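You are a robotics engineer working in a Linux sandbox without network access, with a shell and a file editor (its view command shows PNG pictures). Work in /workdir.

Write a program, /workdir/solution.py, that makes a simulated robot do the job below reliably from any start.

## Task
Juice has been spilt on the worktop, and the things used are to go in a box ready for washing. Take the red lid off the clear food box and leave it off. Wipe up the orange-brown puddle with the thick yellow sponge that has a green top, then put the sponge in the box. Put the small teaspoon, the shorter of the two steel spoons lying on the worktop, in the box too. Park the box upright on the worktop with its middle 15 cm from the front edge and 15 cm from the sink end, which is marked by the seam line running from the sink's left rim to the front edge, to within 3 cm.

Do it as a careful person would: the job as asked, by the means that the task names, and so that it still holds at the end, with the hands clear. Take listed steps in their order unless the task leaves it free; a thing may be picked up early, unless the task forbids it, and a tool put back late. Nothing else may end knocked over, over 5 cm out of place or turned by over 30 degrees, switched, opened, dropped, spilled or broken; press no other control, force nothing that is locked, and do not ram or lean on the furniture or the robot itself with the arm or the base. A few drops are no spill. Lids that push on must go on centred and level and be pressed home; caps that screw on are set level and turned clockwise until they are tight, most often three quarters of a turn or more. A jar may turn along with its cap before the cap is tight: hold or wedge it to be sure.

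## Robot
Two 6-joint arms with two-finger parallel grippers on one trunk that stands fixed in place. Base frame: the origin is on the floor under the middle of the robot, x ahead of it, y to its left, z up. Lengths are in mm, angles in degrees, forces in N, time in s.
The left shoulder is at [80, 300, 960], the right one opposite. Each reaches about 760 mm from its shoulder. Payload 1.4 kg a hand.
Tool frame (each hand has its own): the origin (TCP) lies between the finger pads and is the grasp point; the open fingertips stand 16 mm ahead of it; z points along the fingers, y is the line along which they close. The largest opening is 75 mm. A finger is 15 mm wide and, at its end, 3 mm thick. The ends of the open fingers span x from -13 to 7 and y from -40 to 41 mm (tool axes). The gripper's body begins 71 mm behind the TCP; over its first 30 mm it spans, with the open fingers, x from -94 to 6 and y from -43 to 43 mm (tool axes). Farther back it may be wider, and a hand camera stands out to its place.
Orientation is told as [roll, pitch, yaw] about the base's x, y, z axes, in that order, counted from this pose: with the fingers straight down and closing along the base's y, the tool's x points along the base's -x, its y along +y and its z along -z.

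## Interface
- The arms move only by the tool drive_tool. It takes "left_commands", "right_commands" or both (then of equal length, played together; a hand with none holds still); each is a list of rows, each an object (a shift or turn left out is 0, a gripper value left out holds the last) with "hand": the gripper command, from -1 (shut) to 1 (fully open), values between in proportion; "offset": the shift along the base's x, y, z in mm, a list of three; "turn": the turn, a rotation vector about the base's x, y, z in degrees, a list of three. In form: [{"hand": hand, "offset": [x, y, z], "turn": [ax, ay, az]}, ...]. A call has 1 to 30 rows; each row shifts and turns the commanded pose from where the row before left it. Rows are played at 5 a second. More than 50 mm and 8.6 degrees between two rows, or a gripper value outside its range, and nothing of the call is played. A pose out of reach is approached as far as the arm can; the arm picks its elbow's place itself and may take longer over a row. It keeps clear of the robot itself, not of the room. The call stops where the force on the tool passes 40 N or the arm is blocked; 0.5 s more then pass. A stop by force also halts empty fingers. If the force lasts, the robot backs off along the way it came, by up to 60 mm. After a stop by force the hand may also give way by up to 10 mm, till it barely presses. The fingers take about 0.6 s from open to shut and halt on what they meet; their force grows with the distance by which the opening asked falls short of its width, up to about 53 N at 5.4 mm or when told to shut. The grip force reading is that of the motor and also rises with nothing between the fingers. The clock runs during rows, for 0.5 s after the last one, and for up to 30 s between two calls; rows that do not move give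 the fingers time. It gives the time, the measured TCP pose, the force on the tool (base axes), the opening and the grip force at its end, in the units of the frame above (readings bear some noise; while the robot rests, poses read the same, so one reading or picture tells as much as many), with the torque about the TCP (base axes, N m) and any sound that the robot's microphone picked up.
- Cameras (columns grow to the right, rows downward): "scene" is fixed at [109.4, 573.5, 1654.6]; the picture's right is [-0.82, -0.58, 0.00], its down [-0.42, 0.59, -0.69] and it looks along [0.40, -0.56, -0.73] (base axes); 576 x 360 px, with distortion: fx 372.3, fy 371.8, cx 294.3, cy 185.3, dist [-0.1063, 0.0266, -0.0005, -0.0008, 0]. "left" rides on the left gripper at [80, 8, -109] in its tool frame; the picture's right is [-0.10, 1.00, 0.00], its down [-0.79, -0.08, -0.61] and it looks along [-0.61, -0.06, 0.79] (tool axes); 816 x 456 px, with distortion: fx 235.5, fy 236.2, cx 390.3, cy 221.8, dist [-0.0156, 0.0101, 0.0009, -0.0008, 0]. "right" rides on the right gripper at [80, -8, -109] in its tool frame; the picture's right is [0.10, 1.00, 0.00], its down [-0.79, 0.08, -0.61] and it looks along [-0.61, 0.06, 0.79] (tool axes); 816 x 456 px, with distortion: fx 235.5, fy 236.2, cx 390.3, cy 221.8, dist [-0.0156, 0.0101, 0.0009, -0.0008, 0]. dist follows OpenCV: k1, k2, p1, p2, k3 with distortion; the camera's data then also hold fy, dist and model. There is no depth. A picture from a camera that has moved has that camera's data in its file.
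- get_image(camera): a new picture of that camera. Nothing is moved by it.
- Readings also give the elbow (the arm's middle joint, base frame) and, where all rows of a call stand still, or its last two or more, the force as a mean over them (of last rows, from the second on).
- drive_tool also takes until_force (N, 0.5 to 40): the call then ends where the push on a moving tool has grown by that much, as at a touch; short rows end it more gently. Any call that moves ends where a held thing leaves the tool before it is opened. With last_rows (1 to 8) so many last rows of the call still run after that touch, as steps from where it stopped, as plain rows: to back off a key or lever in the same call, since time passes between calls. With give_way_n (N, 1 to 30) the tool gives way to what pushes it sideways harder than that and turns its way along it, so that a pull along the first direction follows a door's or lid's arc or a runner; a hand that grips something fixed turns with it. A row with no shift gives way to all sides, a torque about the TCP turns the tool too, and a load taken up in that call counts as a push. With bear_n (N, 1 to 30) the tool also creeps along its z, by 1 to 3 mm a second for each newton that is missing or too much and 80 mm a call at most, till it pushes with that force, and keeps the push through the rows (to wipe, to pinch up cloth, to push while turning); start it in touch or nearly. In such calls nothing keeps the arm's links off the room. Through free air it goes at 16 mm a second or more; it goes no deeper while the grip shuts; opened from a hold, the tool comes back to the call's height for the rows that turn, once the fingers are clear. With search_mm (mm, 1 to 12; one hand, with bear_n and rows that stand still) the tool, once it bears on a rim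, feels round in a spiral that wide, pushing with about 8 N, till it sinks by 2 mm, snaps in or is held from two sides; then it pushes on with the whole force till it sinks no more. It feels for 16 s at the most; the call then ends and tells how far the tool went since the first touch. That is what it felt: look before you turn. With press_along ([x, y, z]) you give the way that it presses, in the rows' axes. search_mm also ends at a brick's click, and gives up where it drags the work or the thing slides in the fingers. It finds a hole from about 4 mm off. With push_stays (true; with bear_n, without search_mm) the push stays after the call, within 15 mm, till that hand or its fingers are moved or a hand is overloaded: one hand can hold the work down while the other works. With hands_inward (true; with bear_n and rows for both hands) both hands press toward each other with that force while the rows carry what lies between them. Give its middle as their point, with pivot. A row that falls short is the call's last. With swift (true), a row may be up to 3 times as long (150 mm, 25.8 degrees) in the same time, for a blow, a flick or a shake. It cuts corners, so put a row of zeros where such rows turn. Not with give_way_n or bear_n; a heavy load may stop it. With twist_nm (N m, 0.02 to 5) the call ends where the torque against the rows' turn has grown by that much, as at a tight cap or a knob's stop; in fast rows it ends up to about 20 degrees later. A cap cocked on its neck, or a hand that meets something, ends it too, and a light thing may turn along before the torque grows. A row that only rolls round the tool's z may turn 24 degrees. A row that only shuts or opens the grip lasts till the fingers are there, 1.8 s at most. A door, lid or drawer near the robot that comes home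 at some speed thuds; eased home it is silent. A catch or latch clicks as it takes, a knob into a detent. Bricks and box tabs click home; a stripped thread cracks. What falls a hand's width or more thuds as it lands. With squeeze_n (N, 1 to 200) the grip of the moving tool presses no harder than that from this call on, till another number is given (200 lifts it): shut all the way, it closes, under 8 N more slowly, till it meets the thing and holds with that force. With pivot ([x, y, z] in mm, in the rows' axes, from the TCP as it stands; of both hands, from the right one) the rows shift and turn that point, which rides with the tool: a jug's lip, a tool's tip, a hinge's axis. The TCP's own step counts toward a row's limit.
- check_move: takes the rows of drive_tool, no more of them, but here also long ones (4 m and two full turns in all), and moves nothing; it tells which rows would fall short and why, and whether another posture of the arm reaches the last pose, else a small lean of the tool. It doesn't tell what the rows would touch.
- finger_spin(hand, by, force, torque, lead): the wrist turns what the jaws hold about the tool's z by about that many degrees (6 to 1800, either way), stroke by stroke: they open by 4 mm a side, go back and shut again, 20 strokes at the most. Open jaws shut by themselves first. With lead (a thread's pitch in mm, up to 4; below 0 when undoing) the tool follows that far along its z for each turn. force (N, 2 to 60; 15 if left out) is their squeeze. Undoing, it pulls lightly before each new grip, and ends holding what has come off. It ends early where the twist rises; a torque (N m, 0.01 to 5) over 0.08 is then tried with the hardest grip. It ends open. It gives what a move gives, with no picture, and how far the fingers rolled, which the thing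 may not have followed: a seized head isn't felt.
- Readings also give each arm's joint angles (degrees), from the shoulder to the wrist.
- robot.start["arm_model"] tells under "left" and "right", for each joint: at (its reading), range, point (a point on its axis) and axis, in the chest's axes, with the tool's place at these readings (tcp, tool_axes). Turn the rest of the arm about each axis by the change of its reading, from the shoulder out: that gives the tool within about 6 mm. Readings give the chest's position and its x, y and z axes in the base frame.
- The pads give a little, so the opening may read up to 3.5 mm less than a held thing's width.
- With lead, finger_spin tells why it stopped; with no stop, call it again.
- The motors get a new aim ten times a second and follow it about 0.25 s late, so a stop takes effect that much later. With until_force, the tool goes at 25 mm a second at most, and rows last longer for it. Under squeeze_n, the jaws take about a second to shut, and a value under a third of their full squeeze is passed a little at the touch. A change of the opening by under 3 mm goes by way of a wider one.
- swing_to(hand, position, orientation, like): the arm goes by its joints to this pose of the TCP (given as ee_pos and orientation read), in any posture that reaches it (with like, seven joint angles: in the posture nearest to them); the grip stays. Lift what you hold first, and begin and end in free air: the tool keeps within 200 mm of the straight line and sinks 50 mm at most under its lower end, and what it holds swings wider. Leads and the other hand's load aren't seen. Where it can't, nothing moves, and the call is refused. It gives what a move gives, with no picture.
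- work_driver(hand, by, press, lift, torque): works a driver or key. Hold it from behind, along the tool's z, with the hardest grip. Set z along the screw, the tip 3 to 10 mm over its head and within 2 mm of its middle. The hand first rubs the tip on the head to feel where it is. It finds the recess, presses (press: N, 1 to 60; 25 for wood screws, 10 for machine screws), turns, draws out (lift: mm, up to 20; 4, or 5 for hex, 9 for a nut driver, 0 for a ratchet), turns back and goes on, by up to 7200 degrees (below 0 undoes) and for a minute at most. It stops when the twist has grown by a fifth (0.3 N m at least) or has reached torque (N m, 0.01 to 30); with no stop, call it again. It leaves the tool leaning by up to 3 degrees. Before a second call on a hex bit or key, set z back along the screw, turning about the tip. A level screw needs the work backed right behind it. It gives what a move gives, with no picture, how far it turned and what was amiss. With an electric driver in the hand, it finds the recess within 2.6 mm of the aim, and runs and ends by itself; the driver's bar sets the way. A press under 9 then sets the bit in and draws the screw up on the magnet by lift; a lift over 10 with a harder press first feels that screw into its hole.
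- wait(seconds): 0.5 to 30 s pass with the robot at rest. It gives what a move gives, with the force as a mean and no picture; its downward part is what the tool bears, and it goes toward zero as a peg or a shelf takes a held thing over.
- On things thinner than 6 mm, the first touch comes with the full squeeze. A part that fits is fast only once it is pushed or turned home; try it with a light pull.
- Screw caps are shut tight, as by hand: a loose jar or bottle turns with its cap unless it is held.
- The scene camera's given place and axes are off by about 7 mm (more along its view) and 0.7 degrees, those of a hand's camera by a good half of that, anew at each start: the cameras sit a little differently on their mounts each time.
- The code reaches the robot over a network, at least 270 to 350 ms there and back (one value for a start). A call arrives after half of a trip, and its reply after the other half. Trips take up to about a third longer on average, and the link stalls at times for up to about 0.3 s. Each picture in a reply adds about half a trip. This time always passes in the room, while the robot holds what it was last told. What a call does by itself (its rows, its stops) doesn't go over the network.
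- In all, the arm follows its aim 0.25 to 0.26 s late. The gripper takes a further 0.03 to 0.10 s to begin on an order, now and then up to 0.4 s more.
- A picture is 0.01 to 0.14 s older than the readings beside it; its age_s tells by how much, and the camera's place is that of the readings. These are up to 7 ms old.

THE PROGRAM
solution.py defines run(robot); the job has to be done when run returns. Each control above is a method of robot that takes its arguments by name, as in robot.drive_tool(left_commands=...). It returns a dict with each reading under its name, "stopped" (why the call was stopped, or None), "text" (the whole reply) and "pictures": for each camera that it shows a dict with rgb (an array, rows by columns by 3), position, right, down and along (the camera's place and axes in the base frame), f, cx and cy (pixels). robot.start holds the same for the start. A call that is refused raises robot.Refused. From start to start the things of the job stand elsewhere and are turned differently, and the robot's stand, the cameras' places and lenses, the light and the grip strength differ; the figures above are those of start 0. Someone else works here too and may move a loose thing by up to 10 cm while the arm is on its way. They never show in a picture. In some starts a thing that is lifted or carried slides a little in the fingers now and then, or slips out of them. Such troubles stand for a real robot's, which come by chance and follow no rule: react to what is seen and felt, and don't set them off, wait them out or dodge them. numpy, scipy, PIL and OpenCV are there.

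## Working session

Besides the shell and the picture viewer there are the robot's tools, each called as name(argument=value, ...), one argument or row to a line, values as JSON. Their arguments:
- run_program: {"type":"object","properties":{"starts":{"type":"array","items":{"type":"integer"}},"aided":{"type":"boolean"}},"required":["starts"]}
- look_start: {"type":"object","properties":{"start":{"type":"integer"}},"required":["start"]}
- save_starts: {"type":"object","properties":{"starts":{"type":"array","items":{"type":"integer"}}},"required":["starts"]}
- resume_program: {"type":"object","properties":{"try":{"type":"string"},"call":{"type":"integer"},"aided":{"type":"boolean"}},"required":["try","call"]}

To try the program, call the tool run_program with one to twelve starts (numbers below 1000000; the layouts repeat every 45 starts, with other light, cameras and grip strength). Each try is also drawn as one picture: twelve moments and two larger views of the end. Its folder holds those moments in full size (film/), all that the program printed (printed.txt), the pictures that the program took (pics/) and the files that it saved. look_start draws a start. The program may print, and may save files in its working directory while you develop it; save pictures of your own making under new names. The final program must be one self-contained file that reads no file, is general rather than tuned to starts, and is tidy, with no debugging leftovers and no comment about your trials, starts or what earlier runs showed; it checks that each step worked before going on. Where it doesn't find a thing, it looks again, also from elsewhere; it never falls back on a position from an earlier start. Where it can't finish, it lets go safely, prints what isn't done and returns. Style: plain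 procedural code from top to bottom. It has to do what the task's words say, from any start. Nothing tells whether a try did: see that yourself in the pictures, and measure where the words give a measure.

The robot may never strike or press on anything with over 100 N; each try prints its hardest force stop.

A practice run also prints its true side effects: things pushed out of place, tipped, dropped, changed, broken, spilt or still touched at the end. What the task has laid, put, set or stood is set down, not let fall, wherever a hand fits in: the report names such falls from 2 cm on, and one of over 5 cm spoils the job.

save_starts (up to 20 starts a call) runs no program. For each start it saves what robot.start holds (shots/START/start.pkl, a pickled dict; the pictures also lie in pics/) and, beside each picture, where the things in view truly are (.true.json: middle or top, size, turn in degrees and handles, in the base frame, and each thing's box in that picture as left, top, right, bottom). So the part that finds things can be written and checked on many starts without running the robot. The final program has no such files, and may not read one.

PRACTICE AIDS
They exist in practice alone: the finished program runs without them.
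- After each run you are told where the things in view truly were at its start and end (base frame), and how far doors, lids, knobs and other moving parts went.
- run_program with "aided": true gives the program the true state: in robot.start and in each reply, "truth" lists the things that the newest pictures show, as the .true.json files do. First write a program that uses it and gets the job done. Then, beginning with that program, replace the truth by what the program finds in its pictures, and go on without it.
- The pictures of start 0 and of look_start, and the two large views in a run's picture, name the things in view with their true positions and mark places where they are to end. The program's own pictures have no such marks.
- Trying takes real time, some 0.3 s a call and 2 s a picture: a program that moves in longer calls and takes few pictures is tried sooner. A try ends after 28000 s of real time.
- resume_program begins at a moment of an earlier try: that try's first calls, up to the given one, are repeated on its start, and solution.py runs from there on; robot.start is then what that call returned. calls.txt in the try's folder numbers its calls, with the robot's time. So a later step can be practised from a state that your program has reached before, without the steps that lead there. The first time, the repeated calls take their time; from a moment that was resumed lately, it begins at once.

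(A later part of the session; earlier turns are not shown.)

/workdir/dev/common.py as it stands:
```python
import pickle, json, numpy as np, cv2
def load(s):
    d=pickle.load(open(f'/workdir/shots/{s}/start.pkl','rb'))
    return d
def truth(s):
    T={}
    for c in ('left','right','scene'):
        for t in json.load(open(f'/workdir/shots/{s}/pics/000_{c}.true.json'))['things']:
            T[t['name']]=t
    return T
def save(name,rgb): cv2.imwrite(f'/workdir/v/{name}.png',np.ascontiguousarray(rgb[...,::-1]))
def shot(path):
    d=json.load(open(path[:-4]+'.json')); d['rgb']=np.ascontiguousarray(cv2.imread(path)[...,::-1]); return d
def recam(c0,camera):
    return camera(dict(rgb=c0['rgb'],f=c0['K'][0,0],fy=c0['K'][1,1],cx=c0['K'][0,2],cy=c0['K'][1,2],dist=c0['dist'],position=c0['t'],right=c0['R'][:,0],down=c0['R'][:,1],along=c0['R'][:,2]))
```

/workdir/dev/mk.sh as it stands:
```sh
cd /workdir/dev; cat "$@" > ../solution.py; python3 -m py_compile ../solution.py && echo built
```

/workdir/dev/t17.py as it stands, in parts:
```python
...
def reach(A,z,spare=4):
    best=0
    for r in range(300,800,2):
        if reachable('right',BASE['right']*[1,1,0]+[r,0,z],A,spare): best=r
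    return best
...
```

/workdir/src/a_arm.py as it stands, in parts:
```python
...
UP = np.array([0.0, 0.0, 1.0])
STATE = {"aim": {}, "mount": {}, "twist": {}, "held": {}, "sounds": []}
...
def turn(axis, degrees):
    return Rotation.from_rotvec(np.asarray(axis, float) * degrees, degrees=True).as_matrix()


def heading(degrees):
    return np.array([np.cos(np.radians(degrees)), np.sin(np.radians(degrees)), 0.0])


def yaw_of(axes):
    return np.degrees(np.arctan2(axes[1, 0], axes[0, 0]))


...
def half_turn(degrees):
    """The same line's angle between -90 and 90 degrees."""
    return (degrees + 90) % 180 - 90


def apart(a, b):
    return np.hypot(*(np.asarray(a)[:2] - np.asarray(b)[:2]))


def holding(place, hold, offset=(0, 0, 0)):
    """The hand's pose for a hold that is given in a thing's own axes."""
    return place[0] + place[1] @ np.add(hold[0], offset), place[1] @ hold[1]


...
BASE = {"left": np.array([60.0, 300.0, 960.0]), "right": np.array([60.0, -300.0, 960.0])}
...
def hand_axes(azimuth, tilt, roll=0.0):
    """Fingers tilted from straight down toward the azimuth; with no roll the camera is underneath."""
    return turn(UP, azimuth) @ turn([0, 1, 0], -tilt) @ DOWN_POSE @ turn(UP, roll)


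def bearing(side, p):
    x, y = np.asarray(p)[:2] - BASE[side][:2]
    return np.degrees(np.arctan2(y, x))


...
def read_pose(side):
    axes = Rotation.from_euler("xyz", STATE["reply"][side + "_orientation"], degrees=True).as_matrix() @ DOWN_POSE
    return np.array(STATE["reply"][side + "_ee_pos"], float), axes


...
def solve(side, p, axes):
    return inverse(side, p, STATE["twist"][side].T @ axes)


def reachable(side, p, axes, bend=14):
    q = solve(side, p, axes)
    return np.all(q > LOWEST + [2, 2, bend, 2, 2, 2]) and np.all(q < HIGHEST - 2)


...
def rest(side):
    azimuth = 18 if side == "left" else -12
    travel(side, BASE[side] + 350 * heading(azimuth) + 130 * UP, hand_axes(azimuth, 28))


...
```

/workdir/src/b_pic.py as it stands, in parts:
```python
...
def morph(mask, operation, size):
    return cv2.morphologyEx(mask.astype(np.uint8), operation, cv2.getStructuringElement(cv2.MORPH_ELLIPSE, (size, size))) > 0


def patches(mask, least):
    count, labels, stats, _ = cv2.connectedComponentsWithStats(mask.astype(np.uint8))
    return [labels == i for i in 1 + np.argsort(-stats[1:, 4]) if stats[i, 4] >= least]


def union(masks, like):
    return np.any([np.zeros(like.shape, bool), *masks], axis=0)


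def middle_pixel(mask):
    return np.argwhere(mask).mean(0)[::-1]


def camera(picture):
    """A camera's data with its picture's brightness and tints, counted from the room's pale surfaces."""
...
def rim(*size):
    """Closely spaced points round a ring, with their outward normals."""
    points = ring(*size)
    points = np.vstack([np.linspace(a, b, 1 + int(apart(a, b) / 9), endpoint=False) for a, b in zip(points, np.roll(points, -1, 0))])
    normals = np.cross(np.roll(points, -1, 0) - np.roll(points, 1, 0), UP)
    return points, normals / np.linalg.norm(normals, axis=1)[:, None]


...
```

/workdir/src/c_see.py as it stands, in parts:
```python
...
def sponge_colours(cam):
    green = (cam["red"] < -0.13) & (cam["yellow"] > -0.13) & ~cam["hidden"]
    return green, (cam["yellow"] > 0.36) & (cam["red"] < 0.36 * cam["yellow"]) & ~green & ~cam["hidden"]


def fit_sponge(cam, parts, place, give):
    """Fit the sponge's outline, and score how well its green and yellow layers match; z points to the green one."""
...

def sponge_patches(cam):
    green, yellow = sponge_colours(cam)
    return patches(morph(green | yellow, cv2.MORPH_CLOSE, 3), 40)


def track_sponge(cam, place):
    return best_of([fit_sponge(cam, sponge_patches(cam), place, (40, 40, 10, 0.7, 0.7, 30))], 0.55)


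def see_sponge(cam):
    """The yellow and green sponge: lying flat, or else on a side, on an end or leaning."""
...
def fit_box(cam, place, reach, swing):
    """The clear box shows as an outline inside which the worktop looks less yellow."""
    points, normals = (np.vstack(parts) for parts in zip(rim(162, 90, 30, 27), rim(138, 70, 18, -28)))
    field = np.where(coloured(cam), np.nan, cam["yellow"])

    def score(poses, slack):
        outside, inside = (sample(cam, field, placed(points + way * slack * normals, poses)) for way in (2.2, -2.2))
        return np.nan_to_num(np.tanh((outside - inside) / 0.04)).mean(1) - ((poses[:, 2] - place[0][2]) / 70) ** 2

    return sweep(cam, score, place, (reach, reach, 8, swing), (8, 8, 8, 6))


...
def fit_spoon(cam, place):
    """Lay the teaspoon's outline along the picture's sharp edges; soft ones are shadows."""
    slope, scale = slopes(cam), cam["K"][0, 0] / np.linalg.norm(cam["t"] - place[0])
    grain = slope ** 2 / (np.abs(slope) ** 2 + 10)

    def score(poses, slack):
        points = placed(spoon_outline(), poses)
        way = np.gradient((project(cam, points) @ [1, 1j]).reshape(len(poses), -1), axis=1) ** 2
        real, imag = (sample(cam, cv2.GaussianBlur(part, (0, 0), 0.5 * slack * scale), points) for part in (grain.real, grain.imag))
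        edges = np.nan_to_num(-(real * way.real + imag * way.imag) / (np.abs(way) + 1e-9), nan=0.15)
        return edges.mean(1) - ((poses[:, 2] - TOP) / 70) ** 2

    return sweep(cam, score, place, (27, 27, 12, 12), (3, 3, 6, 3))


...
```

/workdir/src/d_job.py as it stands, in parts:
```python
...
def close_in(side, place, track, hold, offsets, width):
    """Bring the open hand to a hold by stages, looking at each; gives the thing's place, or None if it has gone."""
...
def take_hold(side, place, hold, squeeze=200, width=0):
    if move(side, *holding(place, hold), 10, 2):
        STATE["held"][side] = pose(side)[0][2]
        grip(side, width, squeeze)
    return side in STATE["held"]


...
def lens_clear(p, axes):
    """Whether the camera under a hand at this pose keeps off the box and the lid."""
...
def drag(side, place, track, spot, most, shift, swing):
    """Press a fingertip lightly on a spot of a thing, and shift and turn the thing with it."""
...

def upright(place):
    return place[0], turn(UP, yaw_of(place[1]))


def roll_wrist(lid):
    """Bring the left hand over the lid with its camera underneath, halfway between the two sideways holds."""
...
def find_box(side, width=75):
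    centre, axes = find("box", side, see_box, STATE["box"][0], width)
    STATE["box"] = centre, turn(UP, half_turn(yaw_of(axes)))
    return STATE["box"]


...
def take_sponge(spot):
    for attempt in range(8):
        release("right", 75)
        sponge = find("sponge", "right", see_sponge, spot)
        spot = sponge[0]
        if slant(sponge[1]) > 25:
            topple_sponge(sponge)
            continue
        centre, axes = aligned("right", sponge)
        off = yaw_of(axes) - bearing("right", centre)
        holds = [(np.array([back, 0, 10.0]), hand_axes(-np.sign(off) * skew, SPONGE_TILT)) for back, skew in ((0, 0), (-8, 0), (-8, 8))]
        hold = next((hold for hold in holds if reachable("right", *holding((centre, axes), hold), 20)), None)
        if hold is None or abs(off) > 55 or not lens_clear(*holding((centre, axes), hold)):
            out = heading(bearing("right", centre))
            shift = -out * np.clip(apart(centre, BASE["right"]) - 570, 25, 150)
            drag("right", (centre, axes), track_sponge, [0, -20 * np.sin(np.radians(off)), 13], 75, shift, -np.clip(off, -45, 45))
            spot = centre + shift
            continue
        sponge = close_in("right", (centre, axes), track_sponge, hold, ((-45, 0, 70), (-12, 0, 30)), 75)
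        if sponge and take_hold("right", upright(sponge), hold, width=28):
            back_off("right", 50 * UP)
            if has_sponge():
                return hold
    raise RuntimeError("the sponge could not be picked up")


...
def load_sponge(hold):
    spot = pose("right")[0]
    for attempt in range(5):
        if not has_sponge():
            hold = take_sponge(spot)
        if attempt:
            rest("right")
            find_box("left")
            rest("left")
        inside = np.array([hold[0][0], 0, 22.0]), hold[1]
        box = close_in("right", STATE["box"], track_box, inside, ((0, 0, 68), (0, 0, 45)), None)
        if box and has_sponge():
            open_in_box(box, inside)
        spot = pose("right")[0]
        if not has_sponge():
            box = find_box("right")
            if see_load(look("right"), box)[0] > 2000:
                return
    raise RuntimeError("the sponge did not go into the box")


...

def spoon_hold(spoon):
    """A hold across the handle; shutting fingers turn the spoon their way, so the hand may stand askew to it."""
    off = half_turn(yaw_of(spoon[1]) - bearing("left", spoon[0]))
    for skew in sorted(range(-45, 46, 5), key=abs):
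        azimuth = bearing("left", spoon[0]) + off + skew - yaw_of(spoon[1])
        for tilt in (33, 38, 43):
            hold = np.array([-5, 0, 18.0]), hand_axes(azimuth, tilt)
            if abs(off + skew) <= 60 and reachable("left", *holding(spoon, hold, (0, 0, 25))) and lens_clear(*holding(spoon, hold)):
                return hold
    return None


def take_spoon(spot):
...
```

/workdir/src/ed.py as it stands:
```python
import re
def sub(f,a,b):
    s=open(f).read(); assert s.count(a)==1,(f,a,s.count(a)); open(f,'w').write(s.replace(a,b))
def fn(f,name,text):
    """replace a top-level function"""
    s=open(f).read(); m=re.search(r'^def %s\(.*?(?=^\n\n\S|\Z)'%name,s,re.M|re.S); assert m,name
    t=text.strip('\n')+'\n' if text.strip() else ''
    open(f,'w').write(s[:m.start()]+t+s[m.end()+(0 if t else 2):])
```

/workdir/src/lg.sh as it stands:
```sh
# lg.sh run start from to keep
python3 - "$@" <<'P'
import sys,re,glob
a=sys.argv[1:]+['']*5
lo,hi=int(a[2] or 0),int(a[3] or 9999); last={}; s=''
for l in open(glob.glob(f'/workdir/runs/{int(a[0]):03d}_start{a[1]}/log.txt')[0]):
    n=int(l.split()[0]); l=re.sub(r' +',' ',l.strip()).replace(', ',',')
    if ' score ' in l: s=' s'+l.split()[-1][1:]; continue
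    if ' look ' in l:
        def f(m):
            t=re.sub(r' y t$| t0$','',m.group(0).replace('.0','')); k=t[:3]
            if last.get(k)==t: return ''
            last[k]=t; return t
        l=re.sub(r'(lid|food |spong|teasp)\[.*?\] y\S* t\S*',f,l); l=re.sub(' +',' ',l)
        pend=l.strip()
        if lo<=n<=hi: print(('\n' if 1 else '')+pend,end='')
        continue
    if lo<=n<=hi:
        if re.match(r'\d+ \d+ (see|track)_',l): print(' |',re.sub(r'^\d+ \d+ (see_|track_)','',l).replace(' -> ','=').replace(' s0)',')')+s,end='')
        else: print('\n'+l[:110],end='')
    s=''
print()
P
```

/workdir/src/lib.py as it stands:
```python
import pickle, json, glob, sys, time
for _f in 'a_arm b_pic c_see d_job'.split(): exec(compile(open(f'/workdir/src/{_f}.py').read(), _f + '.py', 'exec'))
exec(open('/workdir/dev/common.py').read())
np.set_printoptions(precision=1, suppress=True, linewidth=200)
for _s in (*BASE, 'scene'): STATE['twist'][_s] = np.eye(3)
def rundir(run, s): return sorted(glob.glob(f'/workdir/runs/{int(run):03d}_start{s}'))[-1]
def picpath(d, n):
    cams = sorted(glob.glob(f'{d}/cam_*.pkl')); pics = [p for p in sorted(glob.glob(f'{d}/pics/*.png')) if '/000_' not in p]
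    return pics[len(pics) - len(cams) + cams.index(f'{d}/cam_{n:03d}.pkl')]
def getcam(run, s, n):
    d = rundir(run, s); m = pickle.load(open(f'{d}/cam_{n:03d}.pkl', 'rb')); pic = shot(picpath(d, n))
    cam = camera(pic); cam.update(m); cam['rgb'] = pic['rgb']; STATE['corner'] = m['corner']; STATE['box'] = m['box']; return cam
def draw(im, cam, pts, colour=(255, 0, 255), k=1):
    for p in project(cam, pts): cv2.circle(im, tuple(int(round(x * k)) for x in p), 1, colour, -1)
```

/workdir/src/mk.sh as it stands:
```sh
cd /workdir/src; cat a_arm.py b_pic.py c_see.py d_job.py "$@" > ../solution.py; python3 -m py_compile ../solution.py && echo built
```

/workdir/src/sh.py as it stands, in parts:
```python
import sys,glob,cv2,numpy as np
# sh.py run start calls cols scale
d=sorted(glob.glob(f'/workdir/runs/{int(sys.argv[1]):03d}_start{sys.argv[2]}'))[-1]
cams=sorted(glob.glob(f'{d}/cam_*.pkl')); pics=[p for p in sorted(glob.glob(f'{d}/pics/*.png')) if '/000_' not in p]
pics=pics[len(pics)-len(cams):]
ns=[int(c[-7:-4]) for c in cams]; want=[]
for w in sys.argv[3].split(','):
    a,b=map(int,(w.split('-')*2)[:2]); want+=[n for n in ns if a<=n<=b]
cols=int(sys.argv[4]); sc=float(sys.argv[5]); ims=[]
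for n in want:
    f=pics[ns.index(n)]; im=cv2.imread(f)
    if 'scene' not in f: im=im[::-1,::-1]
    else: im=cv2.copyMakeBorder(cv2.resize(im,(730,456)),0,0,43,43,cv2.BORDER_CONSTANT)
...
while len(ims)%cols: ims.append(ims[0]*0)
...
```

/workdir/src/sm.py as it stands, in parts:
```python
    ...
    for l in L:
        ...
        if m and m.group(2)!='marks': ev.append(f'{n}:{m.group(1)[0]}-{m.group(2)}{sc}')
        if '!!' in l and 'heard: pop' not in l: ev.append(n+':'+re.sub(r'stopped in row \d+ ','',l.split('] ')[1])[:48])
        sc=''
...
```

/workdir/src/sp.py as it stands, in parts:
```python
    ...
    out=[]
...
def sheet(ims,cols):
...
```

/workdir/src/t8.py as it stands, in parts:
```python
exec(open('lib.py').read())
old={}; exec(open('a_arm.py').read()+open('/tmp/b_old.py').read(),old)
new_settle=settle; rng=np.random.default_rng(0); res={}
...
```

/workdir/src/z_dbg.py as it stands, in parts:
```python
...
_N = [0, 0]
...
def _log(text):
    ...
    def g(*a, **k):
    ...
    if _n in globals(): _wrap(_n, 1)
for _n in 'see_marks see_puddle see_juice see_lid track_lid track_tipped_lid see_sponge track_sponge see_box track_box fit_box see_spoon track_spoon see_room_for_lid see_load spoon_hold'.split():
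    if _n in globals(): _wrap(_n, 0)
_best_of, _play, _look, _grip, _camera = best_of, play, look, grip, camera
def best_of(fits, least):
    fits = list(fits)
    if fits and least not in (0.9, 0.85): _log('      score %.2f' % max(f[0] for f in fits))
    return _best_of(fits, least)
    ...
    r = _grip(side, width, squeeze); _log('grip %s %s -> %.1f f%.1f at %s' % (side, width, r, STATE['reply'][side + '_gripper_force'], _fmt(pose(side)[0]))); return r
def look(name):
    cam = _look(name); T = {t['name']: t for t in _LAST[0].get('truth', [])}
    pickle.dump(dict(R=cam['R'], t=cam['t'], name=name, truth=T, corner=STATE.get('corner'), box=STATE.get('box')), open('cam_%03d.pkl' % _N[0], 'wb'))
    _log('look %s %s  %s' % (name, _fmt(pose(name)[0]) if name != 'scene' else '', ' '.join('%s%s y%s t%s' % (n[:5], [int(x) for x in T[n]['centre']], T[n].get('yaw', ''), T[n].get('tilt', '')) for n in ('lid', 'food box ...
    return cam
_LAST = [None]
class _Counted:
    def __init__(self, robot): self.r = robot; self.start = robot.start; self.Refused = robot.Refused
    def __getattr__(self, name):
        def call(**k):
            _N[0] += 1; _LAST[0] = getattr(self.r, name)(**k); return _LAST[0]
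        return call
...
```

```bash
cd /workdir/src; sh lg.sh 56 21 231 280; awk '$1>231' ../runs/056_start21/joints.txt | sed 's/  */ /g; s/read.*\] p/p/' | cut -c1-170
```

```text
233 380 look left [472,170,1070] teasp[585,129,907] y113 t13 | box=([448,9,923] y19) s.31 | spoon=([583,135,892] y112) s.52 | spoon=([583,135,892] y112)
233 380 spoon_hold -> ([-5,0,18] y0 s43)
236 385 look left [575,160,992] | spoon=([589,137,899] y114) s.52
239 388 look left [599,137,950] | spoon=([601,121,896] y114) s.44
240 390 grip left 75 -> 74.9 f0.1 at [596,137,948]
243 394 look left [480,168,1071] | box=([449,8,945] y15) s.16 | spoon=None s.37
245 396 look left [451,251,1115] | box=([424,20,935] y29) s.22 | spoon=([550,138,892] y112) s.47 | spoon=([550,138,892] y112)
245 396 spoon_hold -> ([-5,0,18] y0 s33)
248 401 look left [538,160,979] | spoon=([570,164,902] y119) s.34
251 404 look left [556,167,954] | spoon=([540,182,901] y108) s.24
252 407 grip left 75 -> 74.9 f0.1 at [560,166,960]
255 411 look left [444,173,1065] | box=([441,-1,943] y19) s.20 | spoon=None s0.03
257 413 look left [456,225,1098] | box=([446,11,925] y20) s.30 | spoon=([586,131,890] y111) s.49 | spoon=([586,131,890] y111)
257 413 spoon_hold -> ([-5,0,18] y5 s43)
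260 417 look left [570,156,982] | spoon=([580,134,885] y116) s.42
263 420 look left [578,136,926] | spoon=([587,127,890] y115) s.33
267 429 grip left 0 -> 6.0 f22.8 at [591,123,910]
268 431 take_spoon -> [5.00,43.10]
269 431 look left [594,122,947] teasp[586,129,943] y116 t17
232 left rows 13 aim [-16.1 19. 63.6 65.5 -3.5 -1.4] q [-15.9 19.7 63.3 65.8 -3.9 -1.8] p [472, 170, 1070] F [7, -1, 5]
234 left rows 7 aim [ -6.7 52.4 21.1 85.7 -38.1 49.1] q [ -7. 52. 21.6 86.7 -37.8 48.7] p [543, 164, 1027] F [1, 0, 0]
235 left rows 2 aim [ -6.7 54.3 31.1 74.3 -38. 49.1] q [ -7. 52.6 30.1 73.9 -38.1 49. ] p [575, 160, 992] F [0, 0, 0]
237 left rows 3 aim [ -9.6 61.3 24.7 71.2 -35.4 43.1] q [ -9.5 63.7 21.6 75.3 -35.9 43.7] p [582, 139, 932] F [-5, 2, -1]
238 left rows 1 aim [ -9.6 60.1 25.7 71.2 -35.4 43.1] q [ -9.4 61.3 23.6 69.7 -35.9 43.4] p [599, 137, 950] F [-8, 1, -1]
240 left rows 2 aim [ -9.6 60.6 24.1 70. -35.5 43.1] q [ -9.4 62.4 21.6 71.7 -35.9 43.3] p [596, 137, 948] F [4, 0, 1]
241 left rows 3 aim [ -9.6 51.3 22.1 82.5 -35.5 43.1] q [ -9.3 52.3 23.6 82.2 -35.9 43.4] p [548, 146, 1017] F [9, -2, 1]
242 left rows 7 aim [-16.5 24.2 56. 71.7 -2.1 -2.8] q [-16.4 23.7 56.9 69.4 -2.3 -2.2] p [480, 168, 1071] F [1, 0, 1]
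244 left rows 4 aim [ 0.1 12.4 63.5 71.8 -25.2 32. ] q [ -0.4 12.4 63.7 72.4 -23.8 31.6] p [451, 251, 1115] F [5, -2, 3]
246 left rows 4 aim [-10.7 51.2 21.1 86. -29.3 49. ] q [-10.7 49.9 24. 86.1 -28.6 48.8] p [536, 159, 1024] F [9, 0, 2]
247 left rows 2 aim [-10.3 40.2 52.1 65.8 -29.3 48.9] q [-10.5 39.7 53.7 65.2 -28.8 48.8] p [538, 160, 979] F [6, -1, 1]
249 left rows 3 aim [ -9.5 60.9 21.1 83.9 -26.3 42.8] q [ -9.8 60.6 22.7 84.8 -26.4 43.2] p [548, 168, 940] F [-2, 2, 0]
250 left rows 1 aim [ -9.5 59.7 21.1 83.3 -27.1 42.8] q [ -9.6 59.6 21.6 83.9 -26.8 43.1] p [556, 167, 954] F [2, -1, 0]
252 left rows 2 aim [ -9.5 59.7 21.1 83.6 -27.1 42.8] q [ -9.6 58.9 21.6 82.8 -26.8 43. ] p [560, 166, 960] F [5, -2, 0]
253 left rows 3 aim [ -9.5 49.2 21.1 86. -27.1 42.8] q [ -9.5 46.7 21.6 84. -27. 43. ] p [545, 169, 1063] F [-5, 0, 0]
254 left rows 7 aim [-17.9 16.6 66.4 70. -0.2 -3.9] q [-17.3 16.6 67.4 68.7 -1.4 -3.9] p [444, 173, 1065] F [0, 0, 0]
256 left rows 4 aim [ -5.4 16.6 58.7 74.8 -20. 29.3] q [ -6. 17.2 59.7 74.8 -18.6 28.6] p [456, 225, 1098] F [-3, -2, -4]
258 left rows 4 aim [ -7.8 52.6 21.1 82.3 -36.5 43.1] q [ -7.6 52.1 22.5 83.5 -36.1 43.1] p [549, 161, 1023] F [-2, 0, -2]
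259 left rows 2 aim [ -7.8 48.5 40.5 66.2 -36.5 42.5] q [ -7.7 48. 41.1 66.2 -36.1 42.9] p [570, 156, 982] F [-8, 1, -3]
261 left rows 4 aim [-10.6 49.4 51.5 53.3 -32. 34.8] q [-10.4 49.2 50.1 55.1 -32.2 35.6] p [577, 137, 930] F [7, 0, 3]
262 left rows 1 aim [-10.6 48.2 51.5 53.3 -32.7 34.8] q [-10.4 49.1 51.6 53.2 -32.4 35. ] p [578, 136, 926] F [-2, 0, -3]
264 left rows 3 aim [-11.7 54.1 45.5 53.9 -32.7 34.5] q [-11.5 53.1 47. 53.3 -32.6 34.5] p [587, 122, 915] F [-7, 2, 0]
265 left rows 1 aim [-11.7 54.1 45.5 53.9 -32. 35.1] q [-11.5 53.9 45.2 53.9 -32.4 34.9] p [591, 122, 916] F [-7, 2, -2]
266 left rows 2 aim [-11.7 53.3 49. 51.9 -32. 35.1] q [-11.6 53. 48.4 51.5 -32.1 34.8] p [590, 122, 910] F [6, 0, 4]
267 left rows 2 aim [-11.7 53.3 49. 51.9 -32. 35.1] q [-11.6 53.2 48.1 51.5 -32. 35.1] p [591, 123, 910] F [3, 0, 2]
268 left rows 4 aim [-11.7 56.6 33.2 63.4 -32. 35.1] q [-11.6 58.5 29.5 65.1 -32.1 35. ] p [594, 122, 947] F [4, 0, 1]
```

```bash
cd /workdir/src; cat > t29.py <<'P'
exec(open('sp.py').read())
ims=[]
for item in sys.argv[1].split(','):
    r,s,n=map(int,item.split(':')); cam=getcam(r,s,n); g,y=sponge_colours(cam); P=[p for p in sponge_patches(cam) if g[p].mean()>.04 and y[p].mean()>.0]
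    loose=(cam['yellow']>.3)&(cam['red']<.7*cam['yellow'])&~g
    c=middle_pixel(min(P[:4],key=lambda p:abs(middle_pixel(p)[0]-400)+middle_pixel(p)[1]*.5))
    near=np.hypot(*(np.indices(g.shape)[::-1]-c[:,None,None]))<70; k=loose&near
    print(item,k.sum(),*[np.percentile(v[k],[5,25,50,75,95]).round(2).tolist() for v in (cam['red']/cam['yellow'],cam['yellow'],cam['bright'])])
    im=cam['rgb'].copy(); im2=im.copy(); im2[g]=(0,255,0); im2[y]=(255,255,0); im2[cam['hidden']]=(0,0,255)
    ims+=[cv2.getRectSubPix(i,(240,180),tuple(map(float,c)))[::-1,::-1] for i in (im,im2)]
sheet(ims,6)
P
python3 t29.py 55:26:139,55:26:143,55:26:151,55:30:127,55:3:142,55:18:149 2>&1 | grep -v Warn
```

```text
  print(item,k.sum(),*[np.percentile(v[k],[5,25,50,75,95]).round(2).tolist() for v in (cam['red']/cam['yellow'],cam['yellow'],cam['bright'])])
55:26:139 3337 [0.18, 0.25, 0.27, 0.28, 0.32] [0.34, 0.45, 0.52, 0.55, 0.61] [60.11, 87.28, 95.4, 106.33, 124.39]
55:26:143 1874 [-0.07, 0.12, 0.13, 0.15, 0.21] [0.36, 0.46, 0.63, 0.68, 0.7] [118.72, 149.97, 165.21, 179.08, 197.06]
55:26:151 5031 [0.23, 0.26, 0.27, 0.28, 0.32] [0.34, 0.46, 0.54, 0.56, 0.61] [65.65, 96.2, 108.3, 114.27, 131.55]
55:30:127 1837 [-0.05, 0.11, 0.13, 0.14, 0.19] [0.37, 0.52, 0.66, 0.69, 0.72] [127.52, 156.7, 175.68, 187.05, 203.94]
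55:3:142 3392 [-0.07, 0.12, 0.13, 0.14, 0.21] [0.43, 0.57, 0.7, 0.72, 0.75] [95.29, 159.06, 170.01, 180.22, 194.13]
55:18:149 5531 [0.08, 0.11, 0.11, 0.12, 0.17] [0.46, 0.58, 0.64, 0.65, 0.68] [113.85, 179.58, 188.63, 193.46, 210.99]
```

View /workdir/v/a.png

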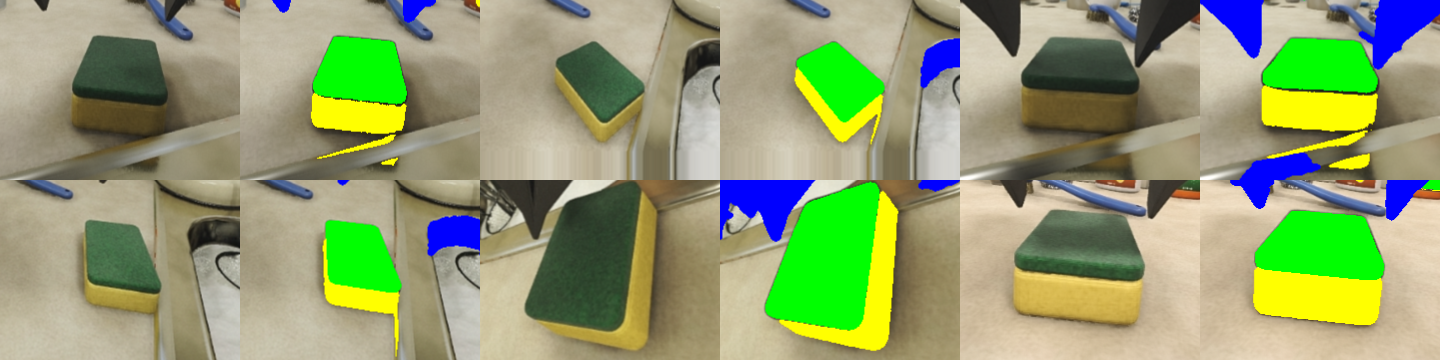

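```bash
cd /workdir/src; python3 - <<'P'
from ed import *
sub('b_pic.py','''def look(name):
    cam = camera(STATE["robot"].get_image(camera=name)["pictures"][name])
''','''def look(name):
    """Take a picture once the arm has stopped swinging, and level its camera."""
    for attempt in range(5):
        before, STATE["reply"] = STATE["reply"], STATE["robot"].get_image(camera=name)
        if name == "scene" or np.linalg.norm(np.subtract(before[name + "_ee_pos"], read_pose(name)[0])) < 1.5:
            break
    cam = camera(STATE["reply"]["pictures"][name])
''')
sub('c_see.py','''    grain = slope ** 2 / (np.abs(slope) ** 2 + 10)
''','''    grain = slope ** 2 / (np.abs(slope) ** 2 + 10) * ~morph(cam["hidden"], cv2.MORPH_DILATE, 5)
''')
fn('c_see.py','sponge_patches','''
def sponge_patches(cam):
    """Green and yellow patches, without the thin streaks that they cast on the sink's rim."""
    green, yellow = sponge_colours(cam)
    parts = patches(morph(green | yellow, cv2.MORPH_CLOSE, 5), 40)
    return patches(union([morph(patch, cv2.MORPH_OPEN, 1 + 2 * int(patch.sum() ** 0.5 / 15)) for patch in parts], green), 40)
''')
fn('c_see.py','track_sponge','''
def track_sponge(cam, place):
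    place = best_of([fit_sponge(cam, sponge_patches(cam), place, (40, 40, 10, 1.5, 1.5, 30))], 0.5)
    return place and upright(place)
''')
sub('d_job.py','''def upright(place):
    return place[0], turn(UP, yaw_of(place[1]))


''','')
sub('a_arm.py','''def holding(''','''def upright(place):
    return place[0], turn(UP, yaw_of(place[1]))


def holding(''')
sub('c_see.py','(reach, reach, 8, swing), (8, 8, 8, 6))','(reach, reach, 16, swing), (8, 8, 8, 6))')
sub('d_job.py','''if reachable("right", *holding((centre, axes), hold), 20)), None)
        if hold is None or abs(off) > 55 or''','''if reachable("right", *holding((centre, axes), hold), 26)), None)
        if hold is None or abs(off) > 45 or''')
sub('d_job.py','''            out = heading(bearing("right", centre))
            shift = -out * np.clip(apart(centre, BASE["right"]) - 570, 25, 150)
            drag("right", (centre, axes), track_sponge, [0, -20 * np.sin(np.radians(off)), 13], 75, shift, -np.clip(off, -45, 45))
''','''            askew = np.sin(np.radians(off))
            shift = -heading(bearing("right", centre)) * np.clip(apart(centre, BASE["right"]) - 560, 25 + 40 * abs(askew), 160)
            drag("right", (centre, axes), track_sponge, [-26 * abs(askew), -12 * askew, 13], 75, shift, -np.clip(off, -30, 30))
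''')
sub('d_job.py','take_hold("right", upright(sponge), hold, width=28)','take_hold("right", sponge, hold, width=28)')
sub('d_job.py','''        if attempt:
            rest("right")
            find_box("left")
            rest("left")
        inside = np.array([hold[0][0], 0, 22.0]), hold[1]
        box = close_in("right", STATE["box"], track_box, inside, ((0, 0, 68), (0, 0, 45)), None)
''','''        inside = np.array([hold[0][0], 0, 22.0]), hold[1]
        box = close_in("right", find_box("right", None), track_box, inside, ((-35, 0, 75), (-15, 0, 48)), None)
''')
fn('d_job.py','spoon_hold','''
def spoon_hold(spoon):
    """A hold across the handle; shutting fingers turn the spoon their way, so the hand stands askew to spare the arm's reach."""
    off, holds = half_turn(yaw_of(spoon[1]) - bearing("left", spoon[0])), []
    for skew in range(-45, 46, 5):
        for tilt in (33, 38, 43):
            hold = np.array([-5, 0, 18.0]), hand_axes(bearing("left", spoon[0]) + off + skew - yaw_of(spoon[1]), tilt)
            above = holding(spoon, hold, (0, 0, 25))
            if abs(off + skew) <= 60 and reachable("left", *above, 20) and lens_clear(*holding(spoon, hold)):
                holds.append((100 - abs(skew) - 0.3 * tilt - 1.5 * max(56 - solve("left", *above)[2], 0), hold))
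    return best_of(holds, 0)
''')
sub('z_dbg.py',"least not in (0.9, 0.85)","least not in (0.9, 0.85, 0)")
sub('z_dbg.py',"    cam = _look(name); T =","    n0 = _N[0]; cam = _look(name); cam['n'] = _N[0] - n0\n    if cam['n'] > 1: _log('swinging %d' % cam['n'])\n    T =")
sub('z_dbg.py',"dict(R=cam['R'],","dict(pic=_PICS[0], R=cam['R'],")
sub('z_dbg.py',"_LAST = [None]","_LAST = [None]; _PICS = [0]")
sub('z_dbg.py',"_N[0] += 1; _LAST","_N[0] += 1; _PICS[0] += name == 'get_image'; _LAST")
P
ls ../runs/055_start21/pics | head -12; ls ../runs/056_start21/pics | head -12;  ls ../runs/056_start21/cam* | head -4
```

```text
000_left.json
000_left.png
000_right.json
000_right.png
000_scene.json
000_scene.png
005_right.json
005_right.png
007_right.json
007_right.png
009_left.json
009_left.png
260_left.json
260_left.png
263_left.json
263_left.png
266_left.json
266_left.png
273_left.json
273_left.png
276_left.json
276_left.png
280_left.json
280_left.png
../runs/056_start21/cam_224.pkl
../runs/056_start21/cam_226.pkl
../runs/056_start21/cam_233.pkl
../runs/056_start21/cam_236.pkl
```

```bash
cd /workdir/src; python3 - <<'P'
from ed import *
sub('lib.py',"    return pics[len(pics) - len(cams)","    m = pickle.load(open(f'{d}/cam_{n:03d}.pkl', 'rb'))\n    if 'pic' in m: return pics[m['pic'] - 1 + len(pics) - pickle.load(open(cams[-1], 'rb'))['pic']]\n    return pics[len(pics) - len(cams)")
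sub('sh.py',"pics=pics[len(pics)-len(cams):]","import pickle\nM=[pickle.load(open(c,'rb')) for c in cams]\npics=[pics[m['pic']-1+len(pics)-M[-1]['pic']] for m in M] if 'pic' in M[0] else pics[len(pics)-len(cams):]")
sub('sm.py',"        if '!!' in l","        if 'swinging' in l: ev.append(n+':sw'+l.split()[-1])\n        if '!!' in l")
sub('sm.py',"l.split('] ')[1])[:48])","l.split('] ')[1]).replace('(right hand): ','R ').replace('(left hand): ','L ').replace('the held thing left the tool','LEFT;').split(';')[0][:40])")
P
cat > t30.py <<'P'
exec(open('sp.py').read())
out=[]
for r in (55,):
  for d in sorted(glob.glob(f'/workdir/runs/{r:03d}_start*')):
    s=int(d.split('start')[-1]); prev=None
    for l in open(d+'/log.txt'):
        if ' score ' in l: sc=float(l.split()[-1]); continue
        m=re.match(r'\s*(\d+).*(see|track)_sponge -> (None|\(\[(.*?)\] y(\S+))',l)
        if not m or (s==18 and int(m[1])>185) or (s==3 and int(m[1])>153): continue
        cam=getcam(r,s,int(m[1])); B=[]; old=best_of
        def best_of(f,least):
            if least<0.7: B.append(max([x[0] for x in f],default=0))
            return old(f,least)
        q=see_sponge(cam) if m[2]=='see' else track_sponge(cam,upright(prev)); best_of=old
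        p=None if m[3]=='None' else (np.array(eval(m[4]),float),turn(UP,float(m[5]))); prev=q or p or prev
        out.append((sc,B[-1]))
        if abs(sc-B[-1])>.08 or (p and q and np.linalg.norm(p[0]-q[0])>4): print(s,m[1],m[2],sc,'%.2f'%B[-1],p and p[0],q and q[0].round())
print(np.mean(out,0).round(3).tolist(),len(out))
P
python3 t30.py
```

```text
19 159 track 0.75 0.88 [ 583. -127.  923.] [ 583. -128.  923.]
23 130 see 0.8 0.95 [ 657. -207.  923.] [ 659. -207.  922.]
23 133 track 0.64 0.81 [ 654. -215.  923.] [ 659. -211.  922.]
23 136 track 0.65 0.75 [ 656. -212.  919.] [ 661. -208.  920.]
26 136 see 0.82 0.90 [ 619. -151.  933.] [ 619. -151.  933.]
26 139 track 0.52 0.87 None [ 630. -159.  937.]
26 143 see 0.46 0.35 None None
26 148 track 0.6 0.77 [ 612. -161.  921.] [ 615. -155.  920.]
26 151 track 0.61 0.78 [ 621. -159.  929.] [ 622. -156.  930.]
29 136 track 0.68 0.81 [ 611. -160.  927.] [ 611. -160.  926.]
29 139 track 0.62 0.74 [ 612. -157.  924.] [ 612. -157.  924.]
3 131 see 0.61 0.62 [ 552. -234.  943.] [ 549. -232.  946.]
3 138 see 0.88 0.96 [ 543. -217.  941.] [ 543. -217.  941.]
30 127 see 0.37 0.94 None [ 623. -164.  927.]
30 132 track 0.67 0.82 [ 614. -168.  923.] [ 622. -165.  921.]
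30 135 track 0.61 0.74 [ 617. -167.  919.] [ 622. -164.  919.]
[0.839, 0.874] 79
```

```bash
cd /workdir/src; sh mk.sh z_dbg.py
```

```text
built
```

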